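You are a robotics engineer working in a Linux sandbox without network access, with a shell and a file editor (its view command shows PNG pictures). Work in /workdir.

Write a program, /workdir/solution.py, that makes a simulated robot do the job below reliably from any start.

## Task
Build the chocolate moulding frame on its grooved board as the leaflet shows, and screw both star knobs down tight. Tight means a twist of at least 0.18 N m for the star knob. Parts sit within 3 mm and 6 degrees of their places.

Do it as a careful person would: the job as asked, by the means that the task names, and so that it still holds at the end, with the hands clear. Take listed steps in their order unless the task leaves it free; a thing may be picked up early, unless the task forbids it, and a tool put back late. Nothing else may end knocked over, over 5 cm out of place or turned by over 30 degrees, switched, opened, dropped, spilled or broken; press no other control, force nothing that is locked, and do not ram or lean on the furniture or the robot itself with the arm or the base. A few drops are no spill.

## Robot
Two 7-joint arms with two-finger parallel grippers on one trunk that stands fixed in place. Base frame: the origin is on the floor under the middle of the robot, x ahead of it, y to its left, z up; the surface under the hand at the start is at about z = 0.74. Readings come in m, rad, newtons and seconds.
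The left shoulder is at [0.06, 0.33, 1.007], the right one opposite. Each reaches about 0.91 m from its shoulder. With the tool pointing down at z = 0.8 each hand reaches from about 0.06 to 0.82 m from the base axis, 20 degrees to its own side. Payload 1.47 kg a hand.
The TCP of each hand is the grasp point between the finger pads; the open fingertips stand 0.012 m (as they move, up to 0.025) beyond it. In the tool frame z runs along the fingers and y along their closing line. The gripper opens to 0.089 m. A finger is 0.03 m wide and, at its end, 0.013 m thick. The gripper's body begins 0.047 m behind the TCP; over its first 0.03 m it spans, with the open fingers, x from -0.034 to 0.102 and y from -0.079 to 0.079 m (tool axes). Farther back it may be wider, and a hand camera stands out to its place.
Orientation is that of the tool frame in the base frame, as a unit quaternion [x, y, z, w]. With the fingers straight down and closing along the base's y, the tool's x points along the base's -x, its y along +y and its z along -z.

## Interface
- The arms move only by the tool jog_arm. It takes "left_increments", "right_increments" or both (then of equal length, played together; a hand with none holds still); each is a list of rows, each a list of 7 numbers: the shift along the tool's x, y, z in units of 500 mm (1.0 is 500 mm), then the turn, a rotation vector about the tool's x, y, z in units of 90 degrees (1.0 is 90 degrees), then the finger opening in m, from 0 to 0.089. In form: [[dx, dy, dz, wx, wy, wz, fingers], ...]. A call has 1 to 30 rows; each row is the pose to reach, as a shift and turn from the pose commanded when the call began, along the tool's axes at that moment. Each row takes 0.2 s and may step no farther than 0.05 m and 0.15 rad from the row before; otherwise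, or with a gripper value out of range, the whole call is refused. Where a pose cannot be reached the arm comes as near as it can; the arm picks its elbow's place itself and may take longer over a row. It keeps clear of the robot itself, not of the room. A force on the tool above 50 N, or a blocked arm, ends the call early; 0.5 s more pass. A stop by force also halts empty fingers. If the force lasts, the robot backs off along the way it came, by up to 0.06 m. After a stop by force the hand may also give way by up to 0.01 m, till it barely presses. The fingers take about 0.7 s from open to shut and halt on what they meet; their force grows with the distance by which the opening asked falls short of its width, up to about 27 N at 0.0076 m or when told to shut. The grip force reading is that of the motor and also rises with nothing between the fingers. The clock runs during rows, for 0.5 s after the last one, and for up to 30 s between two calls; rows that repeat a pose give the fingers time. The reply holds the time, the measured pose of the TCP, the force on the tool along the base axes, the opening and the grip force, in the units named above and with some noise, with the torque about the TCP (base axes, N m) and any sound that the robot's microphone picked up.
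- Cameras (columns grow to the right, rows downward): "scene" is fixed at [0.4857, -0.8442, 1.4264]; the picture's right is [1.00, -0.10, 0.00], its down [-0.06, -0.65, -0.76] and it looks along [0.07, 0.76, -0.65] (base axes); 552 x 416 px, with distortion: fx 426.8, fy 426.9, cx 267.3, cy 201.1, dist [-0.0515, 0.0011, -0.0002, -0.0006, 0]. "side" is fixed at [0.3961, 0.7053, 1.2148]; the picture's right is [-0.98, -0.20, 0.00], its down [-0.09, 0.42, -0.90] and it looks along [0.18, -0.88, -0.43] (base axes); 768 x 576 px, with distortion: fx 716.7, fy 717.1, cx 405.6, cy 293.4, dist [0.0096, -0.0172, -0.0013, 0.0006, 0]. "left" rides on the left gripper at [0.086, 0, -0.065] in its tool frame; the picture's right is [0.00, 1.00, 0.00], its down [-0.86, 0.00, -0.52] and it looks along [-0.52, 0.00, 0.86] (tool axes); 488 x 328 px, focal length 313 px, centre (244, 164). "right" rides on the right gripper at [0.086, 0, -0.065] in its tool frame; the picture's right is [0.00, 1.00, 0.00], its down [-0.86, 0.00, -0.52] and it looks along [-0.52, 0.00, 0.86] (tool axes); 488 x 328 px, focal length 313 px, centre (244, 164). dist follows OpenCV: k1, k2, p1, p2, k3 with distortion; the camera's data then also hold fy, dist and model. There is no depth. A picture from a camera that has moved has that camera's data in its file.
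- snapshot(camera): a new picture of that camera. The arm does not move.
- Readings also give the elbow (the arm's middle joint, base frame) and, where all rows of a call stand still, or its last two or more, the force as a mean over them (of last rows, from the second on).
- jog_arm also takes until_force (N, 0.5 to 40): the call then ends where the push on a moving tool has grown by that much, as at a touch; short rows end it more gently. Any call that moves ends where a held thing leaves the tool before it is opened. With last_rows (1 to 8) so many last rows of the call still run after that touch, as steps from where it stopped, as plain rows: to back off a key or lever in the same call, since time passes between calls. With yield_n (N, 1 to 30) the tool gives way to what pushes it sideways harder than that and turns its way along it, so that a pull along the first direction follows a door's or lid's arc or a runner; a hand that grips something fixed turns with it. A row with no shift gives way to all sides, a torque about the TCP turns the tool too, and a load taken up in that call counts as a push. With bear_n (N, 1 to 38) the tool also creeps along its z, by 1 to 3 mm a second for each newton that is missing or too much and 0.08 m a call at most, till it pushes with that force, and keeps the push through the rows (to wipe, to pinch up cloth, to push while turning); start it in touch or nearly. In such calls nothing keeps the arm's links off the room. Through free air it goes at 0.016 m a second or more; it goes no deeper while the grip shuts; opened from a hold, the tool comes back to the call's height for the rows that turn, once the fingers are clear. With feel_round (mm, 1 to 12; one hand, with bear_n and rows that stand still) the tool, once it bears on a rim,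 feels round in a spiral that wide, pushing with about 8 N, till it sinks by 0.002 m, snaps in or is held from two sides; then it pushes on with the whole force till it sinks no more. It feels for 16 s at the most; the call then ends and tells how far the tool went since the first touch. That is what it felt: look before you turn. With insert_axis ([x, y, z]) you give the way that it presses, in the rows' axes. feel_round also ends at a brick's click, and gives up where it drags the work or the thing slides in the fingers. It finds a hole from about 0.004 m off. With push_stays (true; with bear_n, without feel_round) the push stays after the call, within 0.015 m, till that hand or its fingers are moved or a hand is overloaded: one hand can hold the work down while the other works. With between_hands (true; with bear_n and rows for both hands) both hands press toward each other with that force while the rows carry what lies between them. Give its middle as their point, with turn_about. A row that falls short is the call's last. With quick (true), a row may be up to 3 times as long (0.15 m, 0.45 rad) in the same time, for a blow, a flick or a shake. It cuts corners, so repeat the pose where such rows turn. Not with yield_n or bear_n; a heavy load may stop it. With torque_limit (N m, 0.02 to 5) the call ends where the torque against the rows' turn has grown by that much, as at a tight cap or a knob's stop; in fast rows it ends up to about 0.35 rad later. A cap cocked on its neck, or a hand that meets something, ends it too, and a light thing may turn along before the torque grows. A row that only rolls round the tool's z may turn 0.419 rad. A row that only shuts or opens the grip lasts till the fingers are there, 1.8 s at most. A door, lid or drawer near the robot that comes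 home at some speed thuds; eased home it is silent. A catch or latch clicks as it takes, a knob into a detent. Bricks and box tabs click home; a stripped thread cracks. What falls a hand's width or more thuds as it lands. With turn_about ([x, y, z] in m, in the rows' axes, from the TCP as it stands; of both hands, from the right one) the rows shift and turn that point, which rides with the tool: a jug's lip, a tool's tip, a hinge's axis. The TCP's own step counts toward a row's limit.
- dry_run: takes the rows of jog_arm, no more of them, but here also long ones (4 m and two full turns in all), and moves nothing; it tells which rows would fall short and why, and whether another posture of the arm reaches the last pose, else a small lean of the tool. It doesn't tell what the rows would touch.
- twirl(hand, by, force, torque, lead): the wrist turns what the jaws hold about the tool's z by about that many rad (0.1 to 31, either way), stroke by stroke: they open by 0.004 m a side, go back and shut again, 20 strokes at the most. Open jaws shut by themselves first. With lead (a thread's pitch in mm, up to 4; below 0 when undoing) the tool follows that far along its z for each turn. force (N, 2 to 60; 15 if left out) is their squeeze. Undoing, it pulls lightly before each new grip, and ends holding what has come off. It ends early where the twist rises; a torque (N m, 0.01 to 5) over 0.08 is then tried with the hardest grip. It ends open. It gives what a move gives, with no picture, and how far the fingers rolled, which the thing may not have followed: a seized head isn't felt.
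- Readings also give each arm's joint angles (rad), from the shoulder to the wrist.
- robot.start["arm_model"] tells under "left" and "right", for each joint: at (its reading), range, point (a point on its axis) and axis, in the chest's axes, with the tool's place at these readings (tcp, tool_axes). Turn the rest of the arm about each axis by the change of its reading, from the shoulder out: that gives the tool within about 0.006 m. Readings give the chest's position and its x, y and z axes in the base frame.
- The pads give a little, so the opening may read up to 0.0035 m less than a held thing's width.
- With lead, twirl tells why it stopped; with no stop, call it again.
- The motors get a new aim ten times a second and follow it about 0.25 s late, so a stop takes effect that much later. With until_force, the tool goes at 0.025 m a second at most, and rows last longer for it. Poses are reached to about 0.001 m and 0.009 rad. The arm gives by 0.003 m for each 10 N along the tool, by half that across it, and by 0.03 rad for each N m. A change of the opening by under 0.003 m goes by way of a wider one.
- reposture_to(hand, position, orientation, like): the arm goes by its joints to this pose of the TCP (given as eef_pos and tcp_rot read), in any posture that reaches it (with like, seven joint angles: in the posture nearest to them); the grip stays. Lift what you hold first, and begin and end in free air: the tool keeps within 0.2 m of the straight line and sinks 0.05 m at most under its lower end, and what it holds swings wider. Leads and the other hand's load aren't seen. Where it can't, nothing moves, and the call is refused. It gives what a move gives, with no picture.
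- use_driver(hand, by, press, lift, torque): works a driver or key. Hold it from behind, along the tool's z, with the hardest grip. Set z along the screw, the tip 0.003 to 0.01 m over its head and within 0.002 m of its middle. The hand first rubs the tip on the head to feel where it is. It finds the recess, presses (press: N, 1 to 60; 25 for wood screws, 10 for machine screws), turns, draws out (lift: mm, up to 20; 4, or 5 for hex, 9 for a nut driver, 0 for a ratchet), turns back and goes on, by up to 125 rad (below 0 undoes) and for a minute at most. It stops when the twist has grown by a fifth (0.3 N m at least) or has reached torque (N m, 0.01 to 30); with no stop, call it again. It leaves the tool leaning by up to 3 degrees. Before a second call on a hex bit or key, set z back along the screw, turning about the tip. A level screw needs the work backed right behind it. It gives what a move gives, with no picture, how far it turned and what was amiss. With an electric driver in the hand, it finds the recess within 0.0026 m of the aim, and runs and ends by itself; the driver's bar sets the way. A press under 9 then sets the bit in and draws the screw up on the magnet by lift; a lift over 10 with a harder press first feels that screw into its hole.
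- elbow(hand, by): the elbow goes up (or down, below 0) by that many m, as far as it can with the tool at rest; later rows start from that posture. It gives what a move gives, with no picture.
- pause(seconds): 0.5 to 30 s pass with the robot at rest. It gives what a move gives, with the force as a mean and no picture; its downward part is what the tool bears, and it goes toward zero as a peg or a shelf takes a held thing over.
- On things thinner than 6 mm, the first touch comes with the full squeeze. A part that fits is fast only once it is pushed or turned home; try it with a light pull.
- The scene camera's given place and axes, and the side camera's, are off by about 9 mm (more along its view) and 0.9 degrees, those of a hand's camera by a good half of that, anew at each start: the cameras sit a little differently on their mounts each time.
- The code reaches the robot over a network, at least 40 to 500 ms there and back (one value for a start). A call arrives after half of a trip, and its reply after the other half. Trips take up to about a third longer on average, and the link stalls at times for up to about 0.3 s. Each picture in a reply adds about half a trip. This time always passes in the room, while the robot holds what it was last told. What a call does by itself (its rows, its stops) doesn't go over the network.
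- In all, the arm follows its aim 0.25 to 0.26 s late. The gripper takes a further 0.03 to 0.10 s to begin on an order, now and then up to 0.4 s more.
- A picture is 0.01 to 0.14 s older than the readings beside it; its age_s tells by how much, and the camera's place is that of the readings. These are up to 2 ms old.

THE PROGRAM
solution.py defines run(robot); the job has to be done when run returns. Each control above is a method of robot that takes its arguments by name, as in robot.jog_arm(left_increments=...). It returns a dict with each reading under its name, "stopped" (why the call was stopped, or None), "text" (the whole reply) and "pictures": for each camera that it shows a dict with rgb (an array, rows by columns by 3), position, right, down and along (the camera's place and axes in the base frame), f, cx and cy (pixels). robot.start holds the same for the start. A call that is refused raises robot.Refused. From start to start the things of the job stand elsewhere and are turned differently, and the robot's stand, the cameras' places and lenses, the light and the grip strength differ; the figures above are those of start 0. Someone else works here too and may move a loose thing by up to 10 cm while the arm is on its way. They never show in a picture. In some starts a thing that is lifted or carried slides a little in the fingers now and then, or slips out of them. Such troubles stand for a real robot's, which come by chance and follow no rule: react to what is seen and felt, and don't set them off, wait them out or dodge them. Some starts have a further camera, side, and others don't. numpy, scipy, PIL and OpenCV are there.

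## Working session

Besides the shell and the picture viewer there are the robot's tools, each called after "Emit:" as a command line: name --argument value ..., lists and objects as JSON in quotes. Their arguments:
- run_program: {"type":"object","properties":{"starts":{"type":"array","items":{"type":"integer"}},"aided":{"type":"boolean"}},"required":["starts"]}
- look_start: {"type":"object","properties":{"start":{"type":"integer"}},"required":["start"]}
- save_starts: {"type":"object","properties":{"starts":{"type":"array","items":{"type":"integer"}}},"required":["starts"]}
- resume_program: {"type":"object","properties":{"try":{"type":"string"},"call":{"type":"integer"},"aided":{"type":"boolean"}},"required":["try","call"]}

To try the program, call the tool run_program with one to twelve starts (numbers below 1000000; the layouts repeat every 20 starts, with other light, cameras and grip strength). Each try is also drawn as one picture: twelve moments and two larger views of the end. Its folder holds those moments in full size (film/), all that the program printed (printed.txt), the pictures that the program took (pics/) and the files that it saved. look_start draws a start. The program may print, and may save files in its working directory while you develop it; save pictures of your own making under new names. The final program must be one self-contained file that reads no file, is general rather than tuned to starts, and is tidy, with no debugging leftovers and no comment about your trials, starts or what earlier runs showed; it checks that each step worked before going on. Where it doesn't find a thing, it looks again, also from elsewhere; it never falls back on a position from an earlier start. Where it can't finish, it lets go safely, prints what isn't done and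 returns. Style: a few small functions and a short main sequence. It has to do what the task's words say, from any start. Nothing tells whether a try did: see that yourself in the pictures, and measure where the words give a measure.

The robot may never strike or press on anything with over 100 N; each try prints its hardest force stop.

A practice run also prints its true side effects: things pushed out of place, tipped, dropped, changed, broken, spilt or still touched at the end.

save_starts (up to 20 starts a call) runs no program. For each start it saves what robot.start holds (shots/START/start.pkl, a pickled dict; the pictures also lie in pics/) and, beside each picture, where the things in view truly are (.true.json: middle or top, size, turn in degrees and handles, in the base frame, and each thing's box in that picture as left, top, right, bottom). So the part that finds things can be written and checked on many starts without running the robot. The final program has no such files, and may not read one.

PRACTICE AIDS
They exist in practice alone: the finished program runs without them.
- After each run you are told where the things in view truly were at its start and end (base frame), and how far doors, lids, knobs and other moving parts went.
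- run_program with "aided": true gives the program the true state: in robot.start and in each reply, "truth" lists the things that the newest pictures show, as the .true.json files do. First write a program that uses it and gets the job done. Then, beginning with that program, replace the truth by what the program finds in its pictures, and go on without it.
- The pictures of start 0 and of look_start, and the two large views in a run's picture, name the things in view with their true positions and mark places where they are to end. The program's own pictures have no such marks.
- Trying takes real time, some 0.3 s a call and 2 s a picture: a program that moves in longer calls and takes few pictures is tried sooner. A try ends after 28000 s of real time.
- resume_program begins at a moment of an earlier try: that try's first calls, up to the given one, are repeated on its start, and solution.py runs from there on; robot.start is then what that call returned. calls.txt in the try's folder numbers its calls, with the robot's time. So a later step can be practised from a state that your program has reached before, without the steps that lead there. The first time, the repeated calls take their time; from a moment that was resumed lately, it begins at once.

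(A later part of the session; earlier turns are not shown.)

Emit:
run_program --starts '[40,42,43,44,46,47,48,49,50,54]' --aided true

```text
start 40: the program ran to its end; ended at 2150 s after 853 calls; force stops 0; side effects: none; picture: runs/019_start40/film.png
truly, at the start (base frame, m): grooved board middle [0.543, -0.149, 0.778], turned -93.0 degrees; end slat middle [0.534, 0.203, 0.762], turned -6.0 degrees; cross slat middle [0.725, 0.15, 0.755], turned -84.0 degrees; cross slat middle [0.538, 0.243, 0.762], turned -6.0 degrees; cross slat middle [0.53, 0.164, 0.762], turned -6.0 degrees; end slat middle [0.525, 0.124, 0.762], turned -6.0 degrees; side rail middle [0.717, -0.16, 0.76], turned -96.0 degrees; dividing rail middle [0.759, -0.165, 0.76], turned -96.0 degrees; side rail middle [0.801, -0.169, 0.76], turned -96.0 degrees; clamp bar middle [0.516, -0.341, 0.75], turned -89.0 degrees; clamp bar middle [0.518, -0.391, 0.75], turned -92.0 degrees; star knob middle [0.637, -0.372, 0.752], turned -86.0 degrees; star knob middle [0.517, -0.466, 0.752], turned 148.0 degrees; grinding disc middle [0.497, -0.575, 0.754], turned -90.0 degrees; splash hood middle [0.647, -0.575, 0.768], turned -90.0 degrees; bridge bar middle [0.527, -0.67, 0.749], turned -90.0 degrees
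truly, at the end (base frame, m): grooved board middle [0.538, -0.151, 0.778], turned -93.0 degrees; end slat middle [0.543, -0.043, 0.779], turned -3.0 degrees; cross slat middle [0.538, -0.151, 0.779], turned -3.0 degrees; cross slat middle [0.54, -0.097, 0.779], turned -3.0 degrees; cross slat middle [0.535, -0.205, 0.779], turned -3.0 degrees; end slat middle [0.532, -0.259, 0.779], turned -3.0 degrees; side rail middle [0.47, -0.148, 0.781], turned 87.0 degrees; dividing rail middle [0.537, -0.152, 0.781], turned -93.0 degrees; side rail middle [0.605, -0.154, 0.781], turned -93.0 degrees; clamp bar middle [0.544, -0.019, 0.796], turned -93.0 degrees; clamp bar middle [0.531, -0.282, 0.796], turned -93.0 degrees; star knob middle [0.544, -0.02, 0.818], turned -107.0 degrees; star knob middle [0.531, -0.282, 0.818], turned 124.0 degrees; grinding disc middle [0.497, -0.575, 0.754], turned -90.0 degrees; splash hood middle [0.647, -0.575, 0.768], turned -90.0 degrees; bridge bar middle [0.527, -0.67, 0.749], turned -90.0 degrees
.8, 0.8, 0.79, 0.8, 0.83, 0.8, 0.44, 0.37, 0.43, 0.33, 0.38, 0.47, 0.48, 0.44, 0.51, 0.37, 0.44, 0.45, 0.41, 0.43, 0.32, 0.43, 0.87, 0.85, 0.86, 0.86, 0.85, 0.85, 0.46, 0.41, 0.47, 0.42, 0.53, 0.32, 0.59, 0.38, 0.5, 0.47, 0.46, 0.46, 0.45, 0.42, 0.62, 0.31, 0.95, 0.87, 0.94]
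[1952s c831 p242]   in hand 0.88 0.88 moved [0. 0. 0.] pitch 0.0 err[-0.5  0.5 -0.7] yaw60.0 tilt0.3/1.0
[1983s c838 p242]   inserted True part at [-0.6  2.9  6.4] None
[1983s c838 p242]   twirl 25 None ['fingers rolled: 17.628'] z 847.1
[2048s c839 p242]   twirl 25 None ['fingers rolled: 15.708'] z 845.1
[2112s c840 p242]   twirl 25 the twist at the wrist rose to the torque asked for ['fingers rolled: 1.501'] z 844.8
[2147s c847 p244]   board 0.7 err[-0.6 -0.3 -0.6] yaw-0.1 tilt0.2/0.0
[2147s c847 p244]   sits True 0.77 [ 0.3  0.1 -0.7] err[ 0.  -0.5 -1. ] yaw60.3 tilt0.0/0.0 | seat err[-0.9 -0.2 -0.3] yaw-37.1 tilt0.2/0.0
The frame is built and both star knobs are tight.
[2150s c848 p244] end, real 3030 cpu 288

start 42: the program ran to its end; ended at 1343 s after 538 calls; force stops 0; side effects: none; picture: runs/019_start42/film.png
truly, at the start (base frame, m): grooved board middle [0.474, -0.123, 0.778], turned -96.0 degrees; end slat middle [0.704, 0.159, 0.755], turned 62.0 degrees; cross slat middle [0.472, 0.09, 0.762], turned -12.0 degrees; cross slat middle [0.505, 0.247, 0.762], turned -12.0 degrees; cross slat middle [0.489, 0.169, 0.762], turned -12.0 degrees; end slat middle [0.48, 0.129, 0.762], turned -12.0 degrees; side rail middle [0.645, -0.131, 0.76], turned -92.0 degrees; dividing rail middle [0.687, -0.132, 0.76], turned -92.0 degrees; side rail middle [0.729, -0.134, 0.76], turned -92.0 degrees; clamp bar middle [0.466, -0.32, 0.75], turned -91.0 degrees; clamp bar middle [0.464, -0.448, 0.75], turned -59.0 degrees; star knob middle [0.673, -0.337, 0.752], turned -62.0 degrees; star knob middle [0.631, -0.398, 0.752], turned 92.0 degrees; cross slat holder middle [0.489, 0.169, 0.748], turned -102.0 degrees
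truly, at the end (base frame, m): grooved board middle [0.474, -0.123, 0.778], turned -96.0 degrees; end slat middle [0.704, 0.159, 0.755], turned 62.0 degrees; cross slat middle [0.469, -0.177, 0.779], turned -5.0 degrees; cross slat middle [0.505, 0.247, 0.762], turned -12.0 degrees; cross slat middle [0.469, 0.055, 0.744], turned -8.0 degrees; end slat middle [0.463, -0.231, 0.779], turned -5.0 degrees; side rail middle [0.645, -0.131, 0.76], turned -92.0 degrees; dividing rail middle [0.687, -0.132, 0.76], turned -92.0 degrees; side rail middle [0.729, -0.134, 0.76], turned -92.0 degrees; clamp bar middle [0.466, -0.32, 0.75], turned -91.0 degrees; clamp bar middle [0.464, -0.448, 0.75], turned -59.0 degrees; star knob middle [0.673, -0.337, 0.752], turned -62.0 degrees; star knob middle [0.631, -0.398, 0.752], turned 92.0 degrees; splash hood middle [0.597, -0.575, 0.768], turned -90.0 degrees; grinding disc middle [0.447, -0.575, 0.754], turned -90.0 degrees; bridge bar middle [0.477, -0.67, 0.749], turned -90.0 degrees
.2/0.0
[1271s c522 p186] survey board 0.7 err[-0.1  0.4 -0.4] yaw0.6 tilt0.2/0.0 [array([ 5.1, -1.3,  6.8,  6.1,  6.1, -5.7]), array([-0.4,  2.1,  1.8, -1. ,  3.1, -1.2])]
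      side rail 0.90 [ 645 -131  759]; side rail 0.80 [ 729 -134  759]; dividing rail 0.87 [ 686 -132  760]; clamp bar 0.96 [ 464 -449  749]; end slat 0.94 [704 158 754]; clamp bar 0.94 [ 466 -320  750]; cross slat 0.88 [505 247 762]; cross slat 0.88 [469  54 745] LYING; star knob 0.98 [ 673 -337  752]; star knob 0.98 [ 631 -398  753]
[1316s c530 p188] inspect cross slat 0.83 err[-0.6  0.3 -0.1] yaw0.6 tilt89.1/90.0
[1316s c530 p188]   grip left hold [-53.    0.   39.8] pitch 1.57 lean 0.00 open 37
[1333s c534 p189]   hover 0.99 err[-0.8  0.4 -0.4] yaw0.6 tilt89.1/90.0
the left hand met something on its way; looking again
Stopped: the tries are used up. Not done: cross slat, cross slat, end slat, side rail, dividing rail, side rail, clamp bar, clamp bar, star knob, star knob
[1342s c537 p189] end, real 1771 cpu 394

start 43: the program ran to its end; ended at 1806 s after 764 calls; force stops 0; side effects: none; picture: runs/019_start43/film.png
truly, at the start (base frame, m): grooved board middle [0.497, -0.054, 0.778], turned -91.0 degrees; end slat middle [0.501, 0.275, 0.762], turned 5.0 degrees; cross slat middle [0.513, 0.156, 0.762], turned 5.0 degrees; cross slat middle [0.498, 0.315, 0.762], turned 5.0 degrees; cross slat middle [0.711, 0.25, 0.755], turned -78.0 degrees; end slat middle [0.509, 0.196, 0.762], turned 5.0 degrees; side rail middle [0.648, -0.028, 0.76], turned -85.0 degrees; dividing rail middle [0.714, -0.211, 0.755], turned 90.0 degrees; side rail middle [0.732, -0.02, 0.76], turned -85.0 degrees; clamp bar middle [0.469, -0.242, 0.75], turned -90.0 degrees; clamp bar middle [0.511, -0.296, 0.75], turned -91.0 degrees; star knob middle [0.458, -0.351, 0.752], turned 50.0 degrees; star knob middle [0.632, -0.368, 0.752], turned -21.0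 degrees; cross slat holder middle [0.505, 0.236, 0.748], turned -85.0 degrees; splash hood middle [0.597, -0.475, 0.768], turned -90.0 degrees; grinding disc middle [0.447, -0.475, 0.754], turned -90.0 degrees
truly, at the end (base frame, m): grooved board middle [0.49, -0.058, 0.778], turned -91.0 degrees; end slat middle [0.491, 0.05, 0.779], turned -1.0 degrees; cross slat middle [0.49, -0.112, 0.779], turned -1.0 degrees; cross slat middle [0.49, -0.058, 0.779], turned -1.0 degrees; cross slat middle [0.49, -0.004, 0.779], turned -1.0 degrees; end slat middle [0.489, -0.166, 0.779], turned -1.0 degrees; side rail middle [0.422, -0.057, 0.781], turned -90.0 degrees; dividing rail middle [0.49, -0.058, 0.781], turned 90.0 degrees; side rail middle [0.558, -0.058, 0.781], turned -90.0 degrees; clamp bar middle [0.491, 0.074, 0.796], turned -91.0 degrees; clamp bar middle [0.489, -0.189, 0.796], turned -90.0 degrees; star knob middle [0.491, 0.073, 0.818], turned -160.0 degrees; star knob middle [0.489, -0.189, 0.818], turned -38.0 degrees; splash hood middle [0.597, -0.475, 0.768], turned -90.0 degrees; grinding disc middle [0.447, -0.475, 0.754], turned -90.0 degrees; bridge bar middle [0.477, -0.57, 0.749], turned -90.0 degrees
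een [0.8, 0.8, 0.8, 0.8, 0.81, 0.8, 0.42, 0.39, 0.44, 0.5, 0.55, 0.42, 0.54, 0.41, 0.54, 0.27, 0.49, 0.45, 0.49, 0.46, 0.46, 0.51, 0.84, 0.85, 0.86, 0.85, 0.84, 0.85, 0.46, 0.43, 0.56, 0.4, 0.64, 0.41, 0.47, 0.47, 0.49, 0.44, 0.55, 0.42, 0.56, 0.33, 0.47, 0.45, 0.97, 0.87, 0.92]
[1614s c744 p200]   in hand 0.87 0.87 moved [0. 0. 0.] pitch 0.0 err[ 0.4  0.4 -0.7] yaw59.7 tilt0.3/0.0
[1642s c750 p200]   inserted True part at [-1.3  7.   4.8] None
[1642s c750 p200]   twirl 25 None ['fingers rolled: 16.755'] z 845.2
[1706s c751 p200]   twirl 25 None ['fingers rolled: 15.708'] z 842.5
[1769s c752 p200]   twirl 25 the twist at the wrist rose to the torque asked for ['fingers rolled: 1.937'] z 842.3
[1802s c759 p202]   board 0.69 err[-0.5  0.3 -0.5] yaw0.6 tilt0.1/0.0
[1802s c759 p202]   sits True 0.8 [0.5 0.2 0.5] err[-0.5 -0.2 -0. ] yaw60.5 tilt0.0/0.0 | seat err[-1.   0.2 -0.5] yaw-52.4 tilt0.1/0.0
The frame is built and both star knobs are tight.
[1806s c760 p202] end, real 2707 cpu 239

start 44: the program ran to its end; ended at 2514 s after 980 calls; force stops 0; side effects: none; picture: runs/019_start44/film.png
truly, at the start (base frame, m): grooved board middle [0.334, -0.043, 0.778], turned -89.0 degrees; end slat middle [0.385, 0.304, 0.762], turned -5.0 degrees; cross slat middle [0.375, 0.184, 0.762], turned -5.0 degrees; cross slat middle [0.389, 0.343, 0.762], turned -5.0 degrees; cross slat middle [0.382, 0.264, 0.762], turned -5.0 degrees; end slat middle [0.559, 0.222, 0.755], turned 98.0 degrees; side rail middle [0.482, -0.035, 0.76], turned -90.0 degrees; dividing rail middle [0.599, -0.009, 0.753], turned -91.0 degrees; side rail middle [0.566, -0.035, 0.76], turned -90.0 degrees; clamp bar middle [0.321, -0.242, 0.75], turned -89.0 degrees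; clamp bar middle [0.326, -0.339, 0.75], turned -81.0 degrees; star knob middle [0.473, -0.266, 0.752], turned -61.0 degrees; star knob middle [0.65, -0.295, 0.752], turned 78.0 degrees; cross slat holder middle [0.382, 0.264, 0.748], turned -95.0 degrees; long rail holder middle [0.524, -0.035, 0.748], turned 0.0 degrees; leaflet middle [0.75, 0.051, 0.873], turned -96.0 degrees
truly, at the end (base frame, m): grooved board middle [0.334, -0.047, 0.778], turned -90.0 degrees; end slat middle [0.334, 0.061, 0.779], turned 0.0 degrees; cross slat middle [0.335, -0.101, 0.779], turned 0.0 degrees; cross slat middle [0.334, 0.007, 0.779], turned 0.0 degrees; cross slat middle [0.335, -0.047, 0.779], turned 1.0 degrees; end slat middle [0.336, -0.155, 0.779], turned 0.0 degrees; side rail middle [0.267, -0.047, 0.781], turned -89.0 degrees; dividing rail middle [0.335, -0.047, 0.781], turned -89.0 degrees; side rail middle [0.402, -0.047, 0.781], turned -90.0 degrees; clamp bar middle [0.334, 0.084, 0.796], turned -90.0 degrees; clamp bar middle [0.335, -0.178, 0.796], turned -89.0 degrees; star knob middle [0.334, 0.084, 0.818], turned -45.0 degrees; star knob middle [0.335, -0.178, 0.818], turned 6.0 degrees; splash hood middle [0.447, -0.475, 0.768], turned -90.0 degrees; auger middle [0.527, -0.626, 0.776], turned 180.0 degrees; auger rest middle [0.527, -0.645, 0.758], turned -90.0 degrees
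 0.05, 0.03, 0.03, 0.07, 0.07, 0.09, 0.09, 0.08, 0.05, 0.82, 0.83, 0.84, 0.83, 0.84, 0.83, 0.42, 0.42, 0.45, 0.47, 0.54, 0.34, 0.45, 0.33, 0.48, 0.46, 0.44, 0.43, 0.63, 0.4, 0.43, 0.4, 0.97, 0.87, 0.97]
[2308s c954 p260]   in hand 0.89 0.89 moved [0. 0. 0.] pitch 0.0 err[-0.5 -0.2 -0.6] yaw-60.0 tilt0.3/0.0
[2339s c961 p260]   inserted True part at [0.1 1.2 5.7] None
[2339s c961 p260]   twirl 25 None ['fingers rolled: 16.581'] z 844.6
[2401s c962 p260]   twirl 25 None ['fingers rolled: 15.533'] z 840.9
[2462s c963 p260]   twirl 25 the twist at the wrist rose to the torque asked for ['fingers rolled: 2.339'] z 840.6
[2504s c970 p260]   unfold right [-0.43, 0.02, 0.18, 1.86, 0.0, 1.26, -0.99]
[2510s c974 p262]   board 0.7 err[-0.6  0.2  0.2] yaw0.4 tilt0.1/0.0
[2510s c974 p262]   sits True 0.77 [ 0.7  0.3 -1. ] err[-0.6  0.3 -0.9] yaw58.7 tilt0.0/0.0 | seat err[-1.1  0.3  0.1] yaw84.4 tilt0.1/0.0
The frame is built and both star knobs are tight.
[2514s c975 p262] end, real 3483 cpu 384

start 46: the program ran to its end; ended at 1654 s after 713 calls; force stops 0; side effects: none; picture: runs/019_start46/film.png
truly, at the start (base frame, m): grooved board middle [0.48, -0.1, 0.778], turned -87.0 degrees; end slat middle [0.679, 0.149, 0.755], turned 45.0 degrees; cross slat middle [0.481, 0.142, 0.762], turned 7.0 degrees; cross slat middle [0.461, 0.301, 0.762], turned 7.0 degrees; cross slat middle [0.471, 0.221, 0.762], turned 7.0 degrees; end slat middle [0.476, 0.182, 0.762], turned 7.0 degrees; side rail middle [0.625, -0.133, 0.76], turned -87.0 degrees; dividing rail middle [0.667, -0.131, 0.76], turned -87.0 degrees; side rail middle [0.709, -0.128, 0.76], turned -87.0 degrees; clamp bar middle [0.471, -0.325, 0.75], turned -92.0 degrees; clamp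 bar middle [0.483, -0.425, 0.75], turned 105.0 degrees; star knob middle [0.697, -0.336, 0.752], turned 134.0 degrees; star knob middle [0.625, -0.347, 0.752], turned -135.0 degrees; cross slat holder middle [0.471, 0.221, 0.748], turned -83.0 degrees; grinding disc middle [0.447, -0.525, 0.754], turned -90.0 degrees
truly, at the end (base frame, m): grooved board middle [0.475, -0.101, 0.778], turned -88.0 degrees; end slat middle [0.471, 0.006, 0.779], turned 2.0 degrees; cross slat middle [0.476, -0.156, 0.779], turned 2.0 degrees; cross slat middle [0.473, -0.048, 0.779], turned 2.0 degrees; cross slat middle [0.474, -0.102, 0.779], turned 2.0 degrees; end slat middle [0.478, -0.21, 0.779], turned 2.0 degrees; side rail middle [0.406, -0.104, 0.781], turned -88.0 degrees; dividing rail middle [0.474, -0.102, 0.781], turned -88.0 degrees; side rail middle [0.542, -0.099, 0.781], turned -88.0 degrees; clamp bar middle [0.471, 0.03, 0.796], turned -88.0 degrees; clamp bar middle [0.478, -0.232, 0.796], turned 92.0 degrees; star knob middle [0.478, -0.232, 0.818], turned -100.0 degrees; star knob middle [0.471, 0.03, 0.818], turned -180.0 degrees; splash hood middle [0.597, -0.525, 0.768], turned -90.0 degrees; grinding disc middle [0.447, -0.525, 0.754], turned -90.0 degrees; bridge bar middle [0.477, -0.62, 0.749], turned -90.0 degrees
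 0.47, 0.46, 0.47, 0.31, 0.31, 0.48, 0.25, 0.66, 0.82, 0.63, 0.8, 0.38, 0.39, 0.49, 0.45, 0.37, 0.44, 0.35, 0.46, 0.55, 0.5, 0.95, 0.98, 0.97, 0.43, 0.97, 0.97, 0.98, 0.4, 0.41, 0.47, 0.35, 0.35, 0.37, 0.19, 0.42, 0.35, 0.31, 0.41, 0.36, 0.48, 0.47, 0.49, 0.42, 0.97, 0.91, 0.97]
[1463s c692 p183]   in hand 0.86 0.86 moved [0. 0. 0.] pitch 0.0 err[-0.2 -0.2 -0.3] yaw59.8 tilt0.2/0.0
[1492s c699 p183]   inserted True part at [-1.2  6.8  6.2] None
[1492s c699 p183]   twirl 25 None ['fingers rolled: 16.93'] z 847.3
[1553s c700 p183]   twirl 25 None ['fingers rolled: 15.708'] z 844.2
[1616s c701 p183]   twirl 25 the twist at the wrist rose to the torque asked for ['fingers rolled: 1.85'] z 844.0
[1650s c708 p185]   board 0.69 err[-0.6  0.9 -0.2] yaw-0.4 tilt0.0/0.0
[1650s c708 p185]   sits True 0.82 [0.5 0.2 0.1] err[-0.6 -0.4  0. ] yaw-60.0 tilt0.0/0.0 | seat err[-1.1  0.2 -0.1] yaw11.6 tilt0.0/0.0
The frame is built and both star knobs are tight.
[1654s c709 p185] end, real 2388 cpu 170

start 47: the program ran to its end; ended at 1793 s after 657 calls; force stops 0; side effects: none; picture: runs/019_start47/film.png
truly, at the start (base frame, m): grooved board middle [0.466, 0.035, 0.778], turned -91.0 degrees; end slat middle [0.452, 0.35, 0.762], turned 2.0 degrees; cross slat middle [0.456, 0.23, 0.762], turned 2.0 degrees; cross slat middle [0.451, 0.39, 0.762], turned 2.0 degrees; cross slat middle [0.697, 0.318, 0.755], turned -44.0 degrees; end slat middle [0.454, 0.27, 0.762], turned 2.0 degrees; side rail middle [0.639, 0.013, 0.76], turned -85.0 degrees; dividing rail middle [0.681, 0.016, 0.76], turned -85.0 degrees; side rail middle [0.723, 0.019, 0.76], turned -85.0 degrees; clamp bar middle [0.573, -0.169, 0.75], turned -91.0 degrees; clamp bar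 middle [0.436, -0.319, 0.75], turned 110.0 degrees; star knob middle [0.556, -0.263, 0.752], turned -89.0 degrees; star knob middle [0.775, -0.266, 0.752], turned -49.0 degrees; cross slat holder middle [0.453, 0.31, 0.748], turned -88.0 degrees; grinding disc middle [0.447, -0.425, 0.754], turned -90.0 degrees; splash hood middle [0.597, -0.425, 0.768], turned -90.0 degrees
truly, at the end (base frame, m): grooved board middle [0.46, 0.03, 0.778], turned -91.0 degrees; end slat middle [0.462, 0.138, 0.779], turned -1.0 degrees; cross slat middle [0.458, -0.024, 0.779], turned -1.0 degrees; cross slat middle [0.459, 0.03, 0.779], turned -1.0 degrees; cross slat middle [0.46, 0.084, 0.779], turned -1.0 degrees; end slat middle [0.457, -0.078, 0.779], turned -1.0 degrees; side rail middle [0.392, 0.032, 0.781], turned -91.0 degrees; dividing rail middle [0.459, 0.03, 0.781], turned -91.0 degrees; side rail middle [0.527, 0.028, 0.781], turned -91.0 degrees; clamp bar middle [0.462, 0.161, 0.796], turned -91.0 degrees; clamp bar middle [0.457, -0.101, 0.796], turned 89.0 degrees; star knob middle [0.463, 0.161, 0.818], turned 133.0 degrees; star knob middle [0.456, -0.101, 0.818], turned -98.0 degrees; splash hood middle [0.597, -0.425, 0.768], turned -90.0 degrees; grinding disc middle [0.447, -0.425, 0.754], turned -90.0 degrees; bridge bar middle [0.477, -0.52, 0.749], turned -90.0 degrees
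0.87, 0.86, 0.85, 0.86, 0.83, 0.83, 0.38, 0.29, 0.47, 0.36, 0.39, 0.48, 0.45, 0.44, 0.52, 0.32, 0.4, 0.43, 0.33, 0.45, 0.36, 0.51, 0.92, 0.93, 0.92, 0.92, 0.92, 0.93, 0.45, 0.4, 0.54, 0.41, 0.48, 0.49, 0.49, 0.5, 0.58, 0.44, 0.47, 0.4, 0.34, 0.47, 0.35, 0.53, 0.97, 0.91, 0.97]
[1597s c636 p183]   in hand 0.9 0.9 moved [0. 0. 0.] pitch 0.0 err[-0.3  0.4  0.1] yaw60.3 tilt0.2/3.0
[1629s c643 p183]   inserted True part at [-3.6  7.8  5.5] None
[1629s c643 p183]   twirl 25 None ['fingers rolled: 16.581'] z 846.9
[1691s c644 p183]   twirl 25 None ['fingers rolled: 15.708'] z 844.6
[1752s c645 p183]   twirl 25 the twist at the wrist rose to the torque asked for ['fingers rolled: 1.937'] z 844.7
[1787s c652 p185]   board 0.68 err[ 0.1  0.7 -0.3] yaw-0.1 tilt0.3/0.0
[1787s c652 p185]   sits True 0.79 [ 0.3  1.2 -1.6] err[-0.1  0.1 -1.8] yaw-60.0 tilt0.0/0.0 | seat err[-0.3 -1.1 -0.2] yaw6.9 tilt0.3/0.0
The frame is built and both star knobs are tight.
[1792s c653 p185] end, real 2405 cpu 199

start 48: the program ran to its end; ended at 2379 s after 979 calls; force stops 0; side effects: none; picture: runs/019_start48/film.png
truly, at the start (base frame, m): grooved board middle [0.367, 0.028, 0.778], turned -90.0 degrees; end slat middle [0.421, 0.346, 0.762], turned 5.0 degrees; cross slat middle [0.43, 0.226, 0.762], turned 5.0 degrees; cross slat middle [0.417, 0.386, 0.762], turned 5.0 degrees; cross slat middle [0.424, 0.306, 0.762], turned 5.0 degrees; end slat middle [0.427, 0.266, 0.762], turned 5.0 degrees; side rail middle [0.522, 0.026, 0.76], turned -101.0 degrees; dividing rail middle [0.563, 0.019, 0.76], turned -101.0 degrees; side rail middle [0.605, 0.011, 0.76], turned -101.0 degrees; clamp bar middle [0.3, -0.247, 0.75], turned 18.0 degrees; clamp bar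 middle [0.475, -0.293, 0.75], turned -18.0 degrees; star knob middle [0.54, -0.17, 0.752], turned -16.0 degrees; star knob middle [0.635, -0.22, 0.752], turned 22.0 degrees; cross slat holder middle [0.424, 0.306, 0.748], turned -85.0 degrees; splash hood middle [0.497, -0.425, 0.768], turned -90.0 degrees; long rail holder middle [0.563, 0.019, 0.748], turned -11.0 degrees
truly, at the end (base frame, m): grooved board middle [0.364, 0.023, 0.778], turned -90.0 degrees; end slat middle [0.364, 0.131, 0.779], turned -1.0 degrees; cross slat middle [0.363, -0.031, 0.779], turned 0.0 degrees; cross slat middle [0.364, 0.077, 0.779], turned 0.0 degrees; cross slat middle [0.363, 0.023, 0.779], turned 0.0 degrees; end slat middle [0.363, -0.085, 0.779], turned 0.0 degrees; side rail middle [0.296, 0.024, 0.781], turned -90.0 degrees; dividing rail middle [0.363, 0.023, 0.781], turned -90.0 degrees; side rail middle [0.431, 0.022, 0.781], turned -90.0 degrees; clamp bar middle [0.364, 0.155, 0.796], turned 90.0 degrees; clamp bar middle [0.363, -0.108, 0.796], turned -91.0 degrees; star knob middle [0.365, 0.154, 0.818], turned -45.0 degrees; star knob middle [0.363, -0.108, 0.818], turned 76.0 degrees; splash hood middle [0.497, -0.425, 0.768], turned -90.0 degrees; auger middle [0.577, -0.576, 0.776], turned 180.0 degrees; auger rest middle [0.577, -0.595, 0.758], turned -90.0 degrees
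, 0.27, 0.9, 0.48, 0.91, 0.42, 0.26, 0.27, 0.9, 0.92, 0.92, 0.92, 0.93, 0.92, 0.92, 0.6, 0.46, 0.48, 0.44, 0.45, 0.39, 0.62, 0.43, 0.62, 0.41, 0.52, 0.41, 0.54, 0.41, 0.59, 0.4, 0.97, 0.85, 0.94]
[2177s c956 p259]   in hand 0.88 0.88 moved [0. 0. 0.] pitch 0.0 err[-0.1  0.1 -1. ] yaw-60.0 tilt0.0/0.0
[2206s c963 p259]   inserted True part at [-2.3  4.7  5.3] None
[2206s c963 p259]   twirl 25 None ['fingers rolled: 17.279'] z 846.2
[2271s c964 p259]   twirl 25 None ['fingers rolled: 15.533'] z 843.9
[2332s c965 p259]   twirl 25 the twist at the wrist rose to the torque asked for ['fingers rolled: 1.92'] z 843.3
[2370s c973 p261]   board 0.69 err[-0.   0.4  0.6] yaw-0.4 tilt0.2/0.0
[2370s c973 p261]   sits True 0.78 [ 0.4  0.2 -1. ] err[-0.3 -0.1 -0.4] yaw-59.8 tilt0.0/0.0 | seat err[-0.5  0.   0.6] yaw13.6 tilt0.2/0.0
The frame is built and both star knobs are tight.
[2378s c975 p261]   unfold right [-0.49, 0.02, 0.24, 1.86, -0.01, 1.25, -0.98]
[2378s c975 p261] end, real 3238 cpu 276

start 49: the program ran to its end; ended at 1735 s after 719 calls; force stops 0; side effects: none; picture: runs/019_start49/film.png
truly, at the start (base frame, m): grooved board middle [0.521, -0.027, 0.778], turned -87.0 degrees; end slat middle [0.518, 0.315, 0.762], turned 2.0 degrees; cross slat middle [0.691, 0.237, 0.755], turned -91.0 degrees; cross slat middle [0.517, 0.355, 0.762], turned 2.0 degrees; cross slat middle [0.519, 0.275, 0.762], turned 2.0 degrees; end slat middle [0.52, 0.235, 0.762], turned 2.0 degrees; side rail middle [0.669, -0.072, 0.76], turned -90.0 degrees; dividing rail middle [0.711, -0.073, 0.76], turned -90.0 degrees; side rail middle [0.806, -0.003, 0.753], turned 84.0 degrees; clamp bar middle [0.507, -0.248, 0.75], turned -87.0 degrees; clamp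 bar middle [0.544, -0.302, 0.75], turned -87.0 degrees; star knob middle [0.626, -0.409, 0.752], turned 76.0 degrees; star knob middle [0.72, -0.387, 0.752], turned 78.0 degrees; cross slat holder middle [0.519, 0.275, 0.748], turned -88.0 degrees; grinding disc middle [0.497, -0.475, 0.754], turned -90.0 degrees; long rail holder middle [0.711, -0.073, 0.748], turned 0.0 degrees
truly, at the end (base frame, m): grooved board middle [0.514, -0.033, 0.778], turned -87.0 degrees; end slat middle [0.508, 0.075, 0.779], turned 3.0 degrees; cross slat middle [0.514, -0.033, 0.779], turned -177.0 degrees; cross slat middle [0.511, 0.021, 0.779], turned 3.0 degrees; cross slat middle [0.517, -0.087, 0.779], turned 3.0 degrees; end slat middle [0.52, -0.141, 0.779], turned 3.0 degrees; side rail middle [0.446, -0.036, 0.781], turned -87.0 degrees; dividing rail middle [0.514, -0.033, 0.781], turned -87.0 degrees; side rail middle [0.582, -0.029, 0.781], turned 93.0 degrees; clamp bar middle [0.507, 0.099, 0.796], turned -87.0 degrees; clamp bar middle [0.522, -0.163, 0.796], turned -86.0 degrees; star knob middle [0.506, 0.098, 0.818], turned 25.0 degrees; star knob middle [0.522, -0.163, 0.818], turned 23.0 degrees; grinding disc middle [0.497, -0.475, 0.754], turned -90.0 degrees; splash hood middle [0.647, -0.475, 0.768], turned -90.0 degrees; bridge bar middle [0.527, -0.57, 0.749], turned -90.0 degrees
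 0.43, 0.17, 0.21, 0.11, 0.11, 0.13, 0.2, 0.16, 0.12, 0.16, 0.13, 0.08, 0.11, 0.08, 0.1, 0.11, 0.21, 0.08, 0.16, 0.13, 0.18, 0.23, 0.13, 0.8, 0.82, 0.8, 0.81, 0.81, 0.82, 0.48, 0.39, 0.49, 0.4, 0.52, 0.41, 0.45, 0.44, 0.39, 0.44, 0.57, 0.41, 0.61, 0.41, 0.45, 0.34, 0.94, 0.88, 0.92]
[1544s c697 p180]   in hand 0.91 0.91 moved [0. 0. 0.] pitch 0.0 err[0.2 0.2 0.6] yaw-60.1 tilt0.3/3.0
[1575s c705 p180]   inserted True part at [-2.7  6.3  5.4] None
[1575s c705 p180]   twirl 25 None ['fingers rolled: 16.93'] z 846.6
[1637s c706 p180]   twirl 25 None ['fingers rolled: 15.708'] z 843.8
[1698s c707 p180]   twirl 25 the twist at the wrist rose to the torque asked for ['fingers rolled: 1.937'] z 843.7
[1731s c714 p182]   board 0.68 err[0.6 0.4 0.1] yaw0.4 tilt0.1/0.0
[1731s c714 p182]   sits True 0.81 [ 0.3  0.7 -0.8] err[-1.3  0.1 -0.8] yaw0.4 tilt0.0/0.0 | seat err[-0.7  0.6  0. ] yaw70.4 tilt0.1/0.0
The frame is built and both star knobs are tight.
[1735s c715 p182] end, real 2555 cpu 177

start 50: the program ran to its end; ended at 2222 s after 936 calls; force stops 0; side effects: none; picture: runs/019_start50/film.png
truly, at the start (base frame, m): grooved board middle [0.518, 0.009, 0.778], turned -93.0 degrees; end slat middle [0.552, 0.428, 0.755], turned -5.0 degrees; cross slat middle [0.526, 0.218, 0.762], turned -1.0 degrees; cross slat middle [0.742, 0.267, 0.755], turned 126.0 degrees; cross slat middle [0.527, 0.298, 0.762], turned -1.0 degrees; end slat middle [0.527, 0.258, 0.762], turned -1.0 degrees; side rail middle [0.703, 0.022, 0.76], turned -90.0 degrees; dividing rail middle [0.745, 0.022, 0.76], turned -90.0 degrees; side rail middle [0.787, 0.022, 0.76], turned -90.0 degrees; clamp bar middle [0.567, -0.279, 0.75], turned -58.0 degrees; clamp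 bar middle [0.783, -0.283, 0.75], turned 170.0 degrees; star knob middle [0.673, -0.171, 0.752], turned 61.0 degrees; star knob middle [0.712, -0.32, 0.752], turned 49.0 degrees; cross slat holder middle [0.527, 0.298, 0.748], turned -91.0 degrees; grinding disc middle [0.497, -0.425, 0.754], turned -90.0 degrees; splash hood middle [0.647, -0.425, 0.768], turned -90.0 degrees
truly, at the end (base frame, m): grooved board middle [0.513, 0.006, 0.778], turned -92.0 degrees; end slat middle [0.518, 0.114, 0.779], turned -2.0 degrees; cross slat middle [0.511, -0.048, 0.779], turned -2.0 degrees; cross slat middle [0.515, 0.06, 0.779], turned 178.0 degrees; cross slat middle [0.513, 0.006, 0.779], turned -2.0 degrees; end slat middle [0.508, -0.101, 0.779], turned -2.0 degrees; side rail middle [0.445, 0.009, 0.781], turned 88.0 degrees; dividing rail middle [0.513, 0.007, 0.781], turned -93.0 degrees; side rail middle [0.58, 0.003, 0.781], turned -92.0 degrees; clamp bar middle [0.518, 0.137, 0.796], turned 88.0 degrees; clamp bar middle [0.508, -0.124, 0.796], turned -92.0 degrees; star knob middle [0.519, 0.137, 0.818], turned 19.0 degrees; star knob middle [0.507, -0.125, 0.818], turned -37.0 degrees; grinding disc middle [0.497, -0.425, 0.754], turned -90.0 degrees; splash hood middle [0.647, -0.425, 0.768], turned -90.0 degrees; bridge bar middle [0.527, -0.52, 0.749], turned -90.0 degrees
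6, 0.49, 0.48, 0.49, 0.32, 0.32, 0.35, 0.48, 0.5, 0.35, 0.34, 0.42, 0.41, 0.31, 0.39, 0.35, 0.45, 0.39, 0.37, 0.46, 0.9, 0.57, 0.88, 0.89, 0.89, 0.89, 0.89, 0.89, 0.9, 0.48, 0.41, 0.55, 0.48, 0.34, 0.4, 0.5, 0.39, 0.49, 0.37, 0.53, 0.42, 0.42, 0.38, 0.6, 0.35, 0.97, 0.92, 0.94]
[2032s c917 p250]   in hand 0.92 0.92 moved [0. 0. 0.] pitch 0.0 err[ 0.6 -0.4 -0.8] yaw-0.3 tilt0.2/0.0
[2060s c922 p250]   inserted True part at [-1.   3.3  4.9] None
[2060s c922 p250]   twirl 25 None ['fingers rolled: 16.581'] z 845.3
[2122s c923 p250]   twirl 25 None ['fingers rolled: 15.708'] z 843.4
[2185s c924 p250]   twirl 25 the twist at the wrist rose to the torque asked for ['fingers rolled: 1.92'] z 842.9
[2218s c931 p252]   board 0.69 err[0.4 1.  0.1] yaw-0.4 tilt0.1/0.0
[2218s c931 p252]   sits True 0.81 [ 0.3  0.2 -0.9] err[-0.5  0.5 -0.9] yaw60.4 tilt0.0/0.0 | seat err[-0.   0.4  0. ] yaw-55.4 tilt0.1/0.0
The frame is built and both star knobs are tight.
[2222s c932 p252] end, real 3123 cpu 268

start 54: the program ran to its end; ended at 1556 s after 720 calls; force stops 0; side effects: none; picture: runs/019_start54/film.png
truly, at the start (base frame, m): grooved board middle [0.486, -0.027, 0.778], turned -95.0 degrees; end slat middle [0.501, 0.303, 0.762], turned 18.0 degrees; cross slat middle [0.715, 0.231, 0.755], turned -92.0 degrees; cross slat middle [0.488, 0.341, 0.762], turned 18.0 degrees; cross slat middle [0.663, 0.199, 0.755], turned 105.0 degrees; end slat middle [0.526, 0.226, 0.762], turned 18.0 degrees; side rail middle [0.632, -0.058, 0.76], turned -89.0 degrees; dividing rail middle [0.674, -0.057, 0.76], turned -89.0 degrees; side rail middle [0.716, -0.056, 0.76], turned -89.0 degrees; clamp bar middle [0.401, -0.326, 0.75], turned -29.0 degrees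; clamp bar middle [0.628, -0.269, 0.75], turned -96.0 degrees; star knob middle [0.595, -0.407, 0.752], turned -79.0 degrees; star knob middle [0.527, -0.338, 0.752], turned -134.0 degrees; grinding disc middle [0.447, -0.475, 0.754], turned -90.0 degrees; splash hood middle [0.597, -0.475, 0.768], turned -90.0 degrees; cross slat holder middle [0.513, 0.264, 0.748], turned -72.0 degrees
truly, at the end (base frame, m): grooved board middle [0.485, -0.028, 0.778], turned -94.0 degrees; end slat middle [0.493, 0.08, 0.779], turned -5.0 degrees; cross slat middle [0.485, -0.027, 0.779], turned -5.0 degrees; cross slat middle [0.489, 0.026, 0.779], turned -5.0 degrees; cross slat middle [0.481, -0.081, 0.779], turned 175.0 degrees; end slat middle [0.476, -0.135, 0.779], turned -4.0 degrees; side rail middle [0.417, -0.022, 0.781], turned -94.0 degrees; dividing rail middle [0.485, -0.027, 0.781], turned -95.0 degrees; side rail middle [0.552, -0.033, 0.781], turned 86.0 degrees; clamp bar middle [0.475, -0.158, 0.796], turned -94.0 degrees; clamp bar middle [0.495, 0.104, 0.796], turned -95.0 degrees; star knob middle [0.565, -0.412, 0.755], turned -81.0 degrees; star knob middle [0.494, 0.103, 0.818], turned -159.0 degrees; splash hood middle [0.597, -0.475, 0.768], turned -90.0 degrees; grinding disc middle [0.447, -0.475, 0.754], turned -90.0 degrees; bridge bar middle [0.477, -0.57, 0.749], turned -90.0 degrees
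0.3 tilt0.0/0.0
[1448s c660 p176]   shut gap 30.7 off [-0.2 -0.8  0.8]
SABOTAGED star knob high 0 [([0.565, -0.412, 0.755], 90), ([0.494, 0.103, 0.818], 0)]
let go; looking again
[1503s c695 p188]   unfold left [-0.09, 0.02, -0.16, 1.86, 0.0, 1.26, -0.99]
[1509s c699 p190]   board 0.7 err[ 0.6  1.1 -0.4] yaw-0.4 tilt0.0/0.0
[1509s c699 p190]   sits True 0.82 [-0.7 -0.2 -0.2] err[ 0.3  0.1 -0.7] yaw0.3 tilt0.0/0.0 | seat err[ 0.8 -0.  -0.5] yaw64.6 tilt0.0/0.0
[1531s c704 p192]   board 0.7 err[0.5 0.6 0.2] yaw-0.4 tilt0.1/0.0
[1531s c704 p192] survey board 0.7 err[0.5 0.6 0.2] yaw-0.4 tilt0.1/0.0 [array([ 5.8,  5.8,  5.4,  4.2, -6. ,  2.2]), array([-2.2,  2. ,  2.6,  1.4, -2.4, -1.5])]
      star knob 0.86 [ 565 -412  754] LYING
[1540s c707 p192]   unfold right [-0.04, 0.02, -0.21, 1.87, 0.0, 1.25, -0.99]
[1551s c714 p194] inspect star knob 0.76 err[ 0.2  0.3 -0.2] yaw0.5 tilt90.0/90.0
Stopped: the star knob is out of reach. Not done: star knob
[1556s c716 p194] end, real 2235 cpu 180
```

```bash
cd /workdir; ls; wc -l src/*.py; cat src/a_motion.py
```

```text
dev
pics
runs
shots
solution.py
src
start0
  208 src/a_motion.py
  176 src/b_shapes.py
  306 src/c_vision.py
  185 src/d_bench.py
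  131 src/e_grips.py
  269 src/f_main.py
 1275 total
"""Builds the chocolate moulding frame: slats, rails, clamp bars and star knobs, in the leaflet's order."""
import copy
import re
from collections import namedtuple
from itertools import product

import cv2
import numpy as np
from scipy.spatial.transform import Rotation

UP = np.array([0.0, 0.0, 1.0])
TABLE = 0.74
TRAVEL_HEIGHT = 0.88
OPEN = 0.089


class Mishap(Exception):
    """A step went wrong; after a new look the job can go on."""


class Stuck(Exception):
    """The job cannot be finished."""


# ---------------------------------------------------------------- poses

def pose(position=(0, 0, 0), turn=(0, 0, 0)):
    """A 4 x 4 pose from a position and a rotation vector."""
    result = np.eye(4)
    result[:3, :3] = cv2.Rodrigues(np.array(turn, float))[0]
    result[:3, 3] = position
    return result


def inv(frame):
    return np.linalg.inv(frame)


def apply(frame, points):
    return np.asarray(points) @ frame[:3, :3].T + frame[:3, 3]


def turn_of(frame):
    return Rotation.from_matrix(frame[:3, :3]).as_rotvec()


def unit(vectors):
    return vectors / np.maximum(np.linalg.norm(vectors, axis=-1, keepdims=True), 1e-9)


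def distance(a, b):
    return np.linalg.norm(a[:3, 3] - b[:3, 3])


def raised(frame, height):
    return pose(UP * height) @ frame


def aloft(tcp):
    return raised(tcp, max(TRAVEL_HEIGHT - tcp[2, 3], 0))


QUARTERS = [pose(turn=(k * np.pi / 2, 0, 0)) for k in range(4)]
FINGERS_DOWN = pose(turn=(0, np.pi, 0))
CAMERA = pose((0.086, 0, -0.065), (0, -0.543, 0)) @ pose(turn=(0, 0, np.pi / 2))


def upper_side(frame):
    """The quarter turn about its length that points a part's frame most nearly up."""
    return max(QUARTERS, key=lambda turn: (frame @ turn)[2, 2])


def tool_pose(position, yaw, swing=(0, 0, 0)):
    """Fingers down, turned by yaw about the vertical and then tipped by swing."""
    return pose(position, swing) @ pose(turn=UP * yaw) @ FINGERS_DOWN


def viewpoint(target, span, yaw, pitch):
    """The tool pose whose camera sees target from span away, pitch off the vertical."""
    tcp = pose(turn=UP * yaw) @ pose(turn=(0, 0.543 - pitch, 0)) @ FINGERS_DOWN
    camera = tcp @ CAMERA
    tcp[:3, 3] = np.asarray(target) - span * camera[:3, 2] - camera[:3, 3]
    return tcp


# ---------------------------------------------------------------- arms

class Arm:
    """One arm with its gripper and camera. held is the thing in its fingers, in the tool frame."""

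    def __init__(self, robot, side):
        self.robot, self.side = robot, side
        self.sign = 1 if side == "left" else -1
        self.shoulder = np.array([0.06, 0.33 * self.sign, 1.007])
        self.home = tool_pose((0.53, 0.45 * self.sign, 1.02), 2.4 * self.sign)
        self.mount, self.tints = np.eye(4), []
        self.opening, self.held = OPEN, None
        self.read(robot.start)

    def read(self, reply):
        self.tcp = pose(reply[self.side + "_eef_pos"],
                        Rotation.from_quat(reply[self.side + "_tcp_rot"]).as_rotvec())
        self.gap, self.joints = reply[self.side + "_finger_gap"], reply[self.side + "_joint angles"]
        return reply

    def heading(self, tcp):
        offset = tcp[:3, 3] - self.shoulder
        return np.arctan2(offset[1], offset[0])

    def angles(self, tcp):
        """Yaw, counted within the wrist's range, and swing of a tool pose."""
        swing = unit(np.cross(-UP, tcp[:3, 2])) * np.arccos(np.clip(-tcp[2, 2], -1, 1))
        twist = turn_of(pose(turn=-swing) @ tcp @ FINGERS_DOWN)[2] - self.heading(tcp)
        return self.heading(tcp) + twist % (2 * np.pi * self.sign), swing

    def stretch(self, tcp):
        """The least distance from shoulder to wrist that a tool pose needs."""
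        offset = tcp[:3, 3] - 0.247 * tcp[:3, 2] - self.shoulder
        along = offset @ tcp[:3, 2]
        return np.hypot(along, np.linalg.norm(offset - along * tcp[:3, 2]) - 0.076)

    def reaches(self, tcp):
        wrist = apply(tcp, (0, 0, -0.247))
        return (self.stretch(tcp) < 0.643 and self.stretch(aloft(tcp)) < 0.652 and wrist[0] > 0.19
                and 0.45 < abs(self.angles(tcp)[0] - self.heading(tcp)) < 5.8)

    def unfold(self):
        """Go home by the joints, to the posture with the elbow up and room in the wrist."""
        like = [-self.sign * self.heading(self.home), 0.3, 0.0, 1.9, 0.0, 1.2, -1.1]
        try:
            self.read(self.robot.reposture_to(
                hand=self.side, position=self.home[:3, 3].tolist(), like=[float(angle) for angle in like],
                orientation=Rotation.from_matrix(self.home[:3, :3]).as_quat().tolist()))
        except self.robot.Refused:
            self.go(self.home)

    def play(self, poses, **options):
        """One call through the given tool poses; False if it was stopped."""
        steps = [inv(self.tcp) @ tcp for tcp in poses]
        rows = [[*map(float, step[:3, 3] / 0.5), *map(float, turn_of(step) / (np.pi / 2)), float(self.opening)]
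                for step in steps]
        reply = self.read(self.robot.jog_arm(**{self.side + "_increments": rows}, **options))
        if self.held and self.gap < 0.004:
            name, self.held = self.held.kind.name, None
            raise Mishap(f"the {name} slipped out of the fingers")
        return not reply["stopped"]

    def move(self, goal, step=0.04, **options):
        """Go straight toward a tool pose; False if something stopped the hand."""
        yaw, swing = self.angles(goal)
        for _ in range(4):
            start, (yaw0, swing0) = self.tcp[:3, 3], self.angles(self.tcp)
            turn = abs(yaw - yaw0) + np.linalg.norm(swing - swing0)
            count = int(max(distance(self.tcp, goal) / step, turn / 0.135)) + 1
            path = [tool_pose(start + t * (goal[:3, 3] - start), yaw0 + t * (yaw - yaw0), swing0 + t * (swing - swing0))
                    for t in np.linspace(0, 1, count + 1)[1:23]]
            if not self.play(path + path[-1:], **options):
                return False
            if count <= 22:
                break
        return True

    def off(self, goal):
        """How far the tool is from a pose: shift in the base frame, and angle."""
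        return goal[:3, 3] - self.tcp[:3, 3], np.linalg.norm(turn_of(inv(self.tcp) @ goal))

    def go(self, goal):
        """Go straight to a tool pose; near the table, feel for what may be in the way."""
        shift, angle = self.off(goal)
        guard = {"until_force": 8} if goal[2, 3] < TRAVEL_HEIGHT - 0.01 else {}
        if (np.linalg.norm(shift) > 0.005 or angle > 0.02) and not self.move(goal, **guard):
            raise Mishap(f"the {self.side} hand met something on its way")

    def travel(self, goal):
        """Go to a tool pose, if it is far by way of a height that clears all that lies on the table."""
        shift, angle = self.off(goal)
        if np.linalg.norm(shift[:2]) > 0.02 or angle > 0.1:
            self.go(aloft(self.tcp))
            self.go(aloft(goal))
            wound_up = abs(self.joints[2]) > 1.3 or distance(self.tcp, aloft(goal)) > 0.012
            if wound_up:
                self.go(self.home)
                self.unfold()
                self.go(aloft(goal))
        self.go(goal)

    def settle(self, goal):
        """Travel to a tool pose and trim the hand, or the middle of what it holds, onto it."""
        self.travel(goal)
        middle = pose(self.held.frame[:3, 3]) if self.held else np.eye(4)
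        for _ in range(4):
            error = inv(self.tcp @ middle) @ goal @ middle
            if np.linalg.norm(error[:3, 3] * (1, 1, 0.3)) < 0.0007 and np.linalg.norm(turn_of(error)) < 0.008:
                break
            trim = middle @ pose(0.6 * error[:3, 3], 0.6 * turn_of(error)) @ inv(middle)
            if np.linalg.norm(trim[:3, 3]) > 0.01 or np.linalg.norm(turn_of(trim)) > 0.05:
                raise Mishap(f"the {self.side} arm fell short")
            self.play([self.tcp @ trim] * 2)

    def grip(self, opening):
        self.opening = opening
        self.play([self.tcp] * 4)

    def release(self):
        """Open just wide enough to be free of what is held, and rise."""
        self.held = None
        self.grip(min(self.gap + 0.009, OPEN))
        self.move(raised(self.tcp, 0.045), step=0.008)
```

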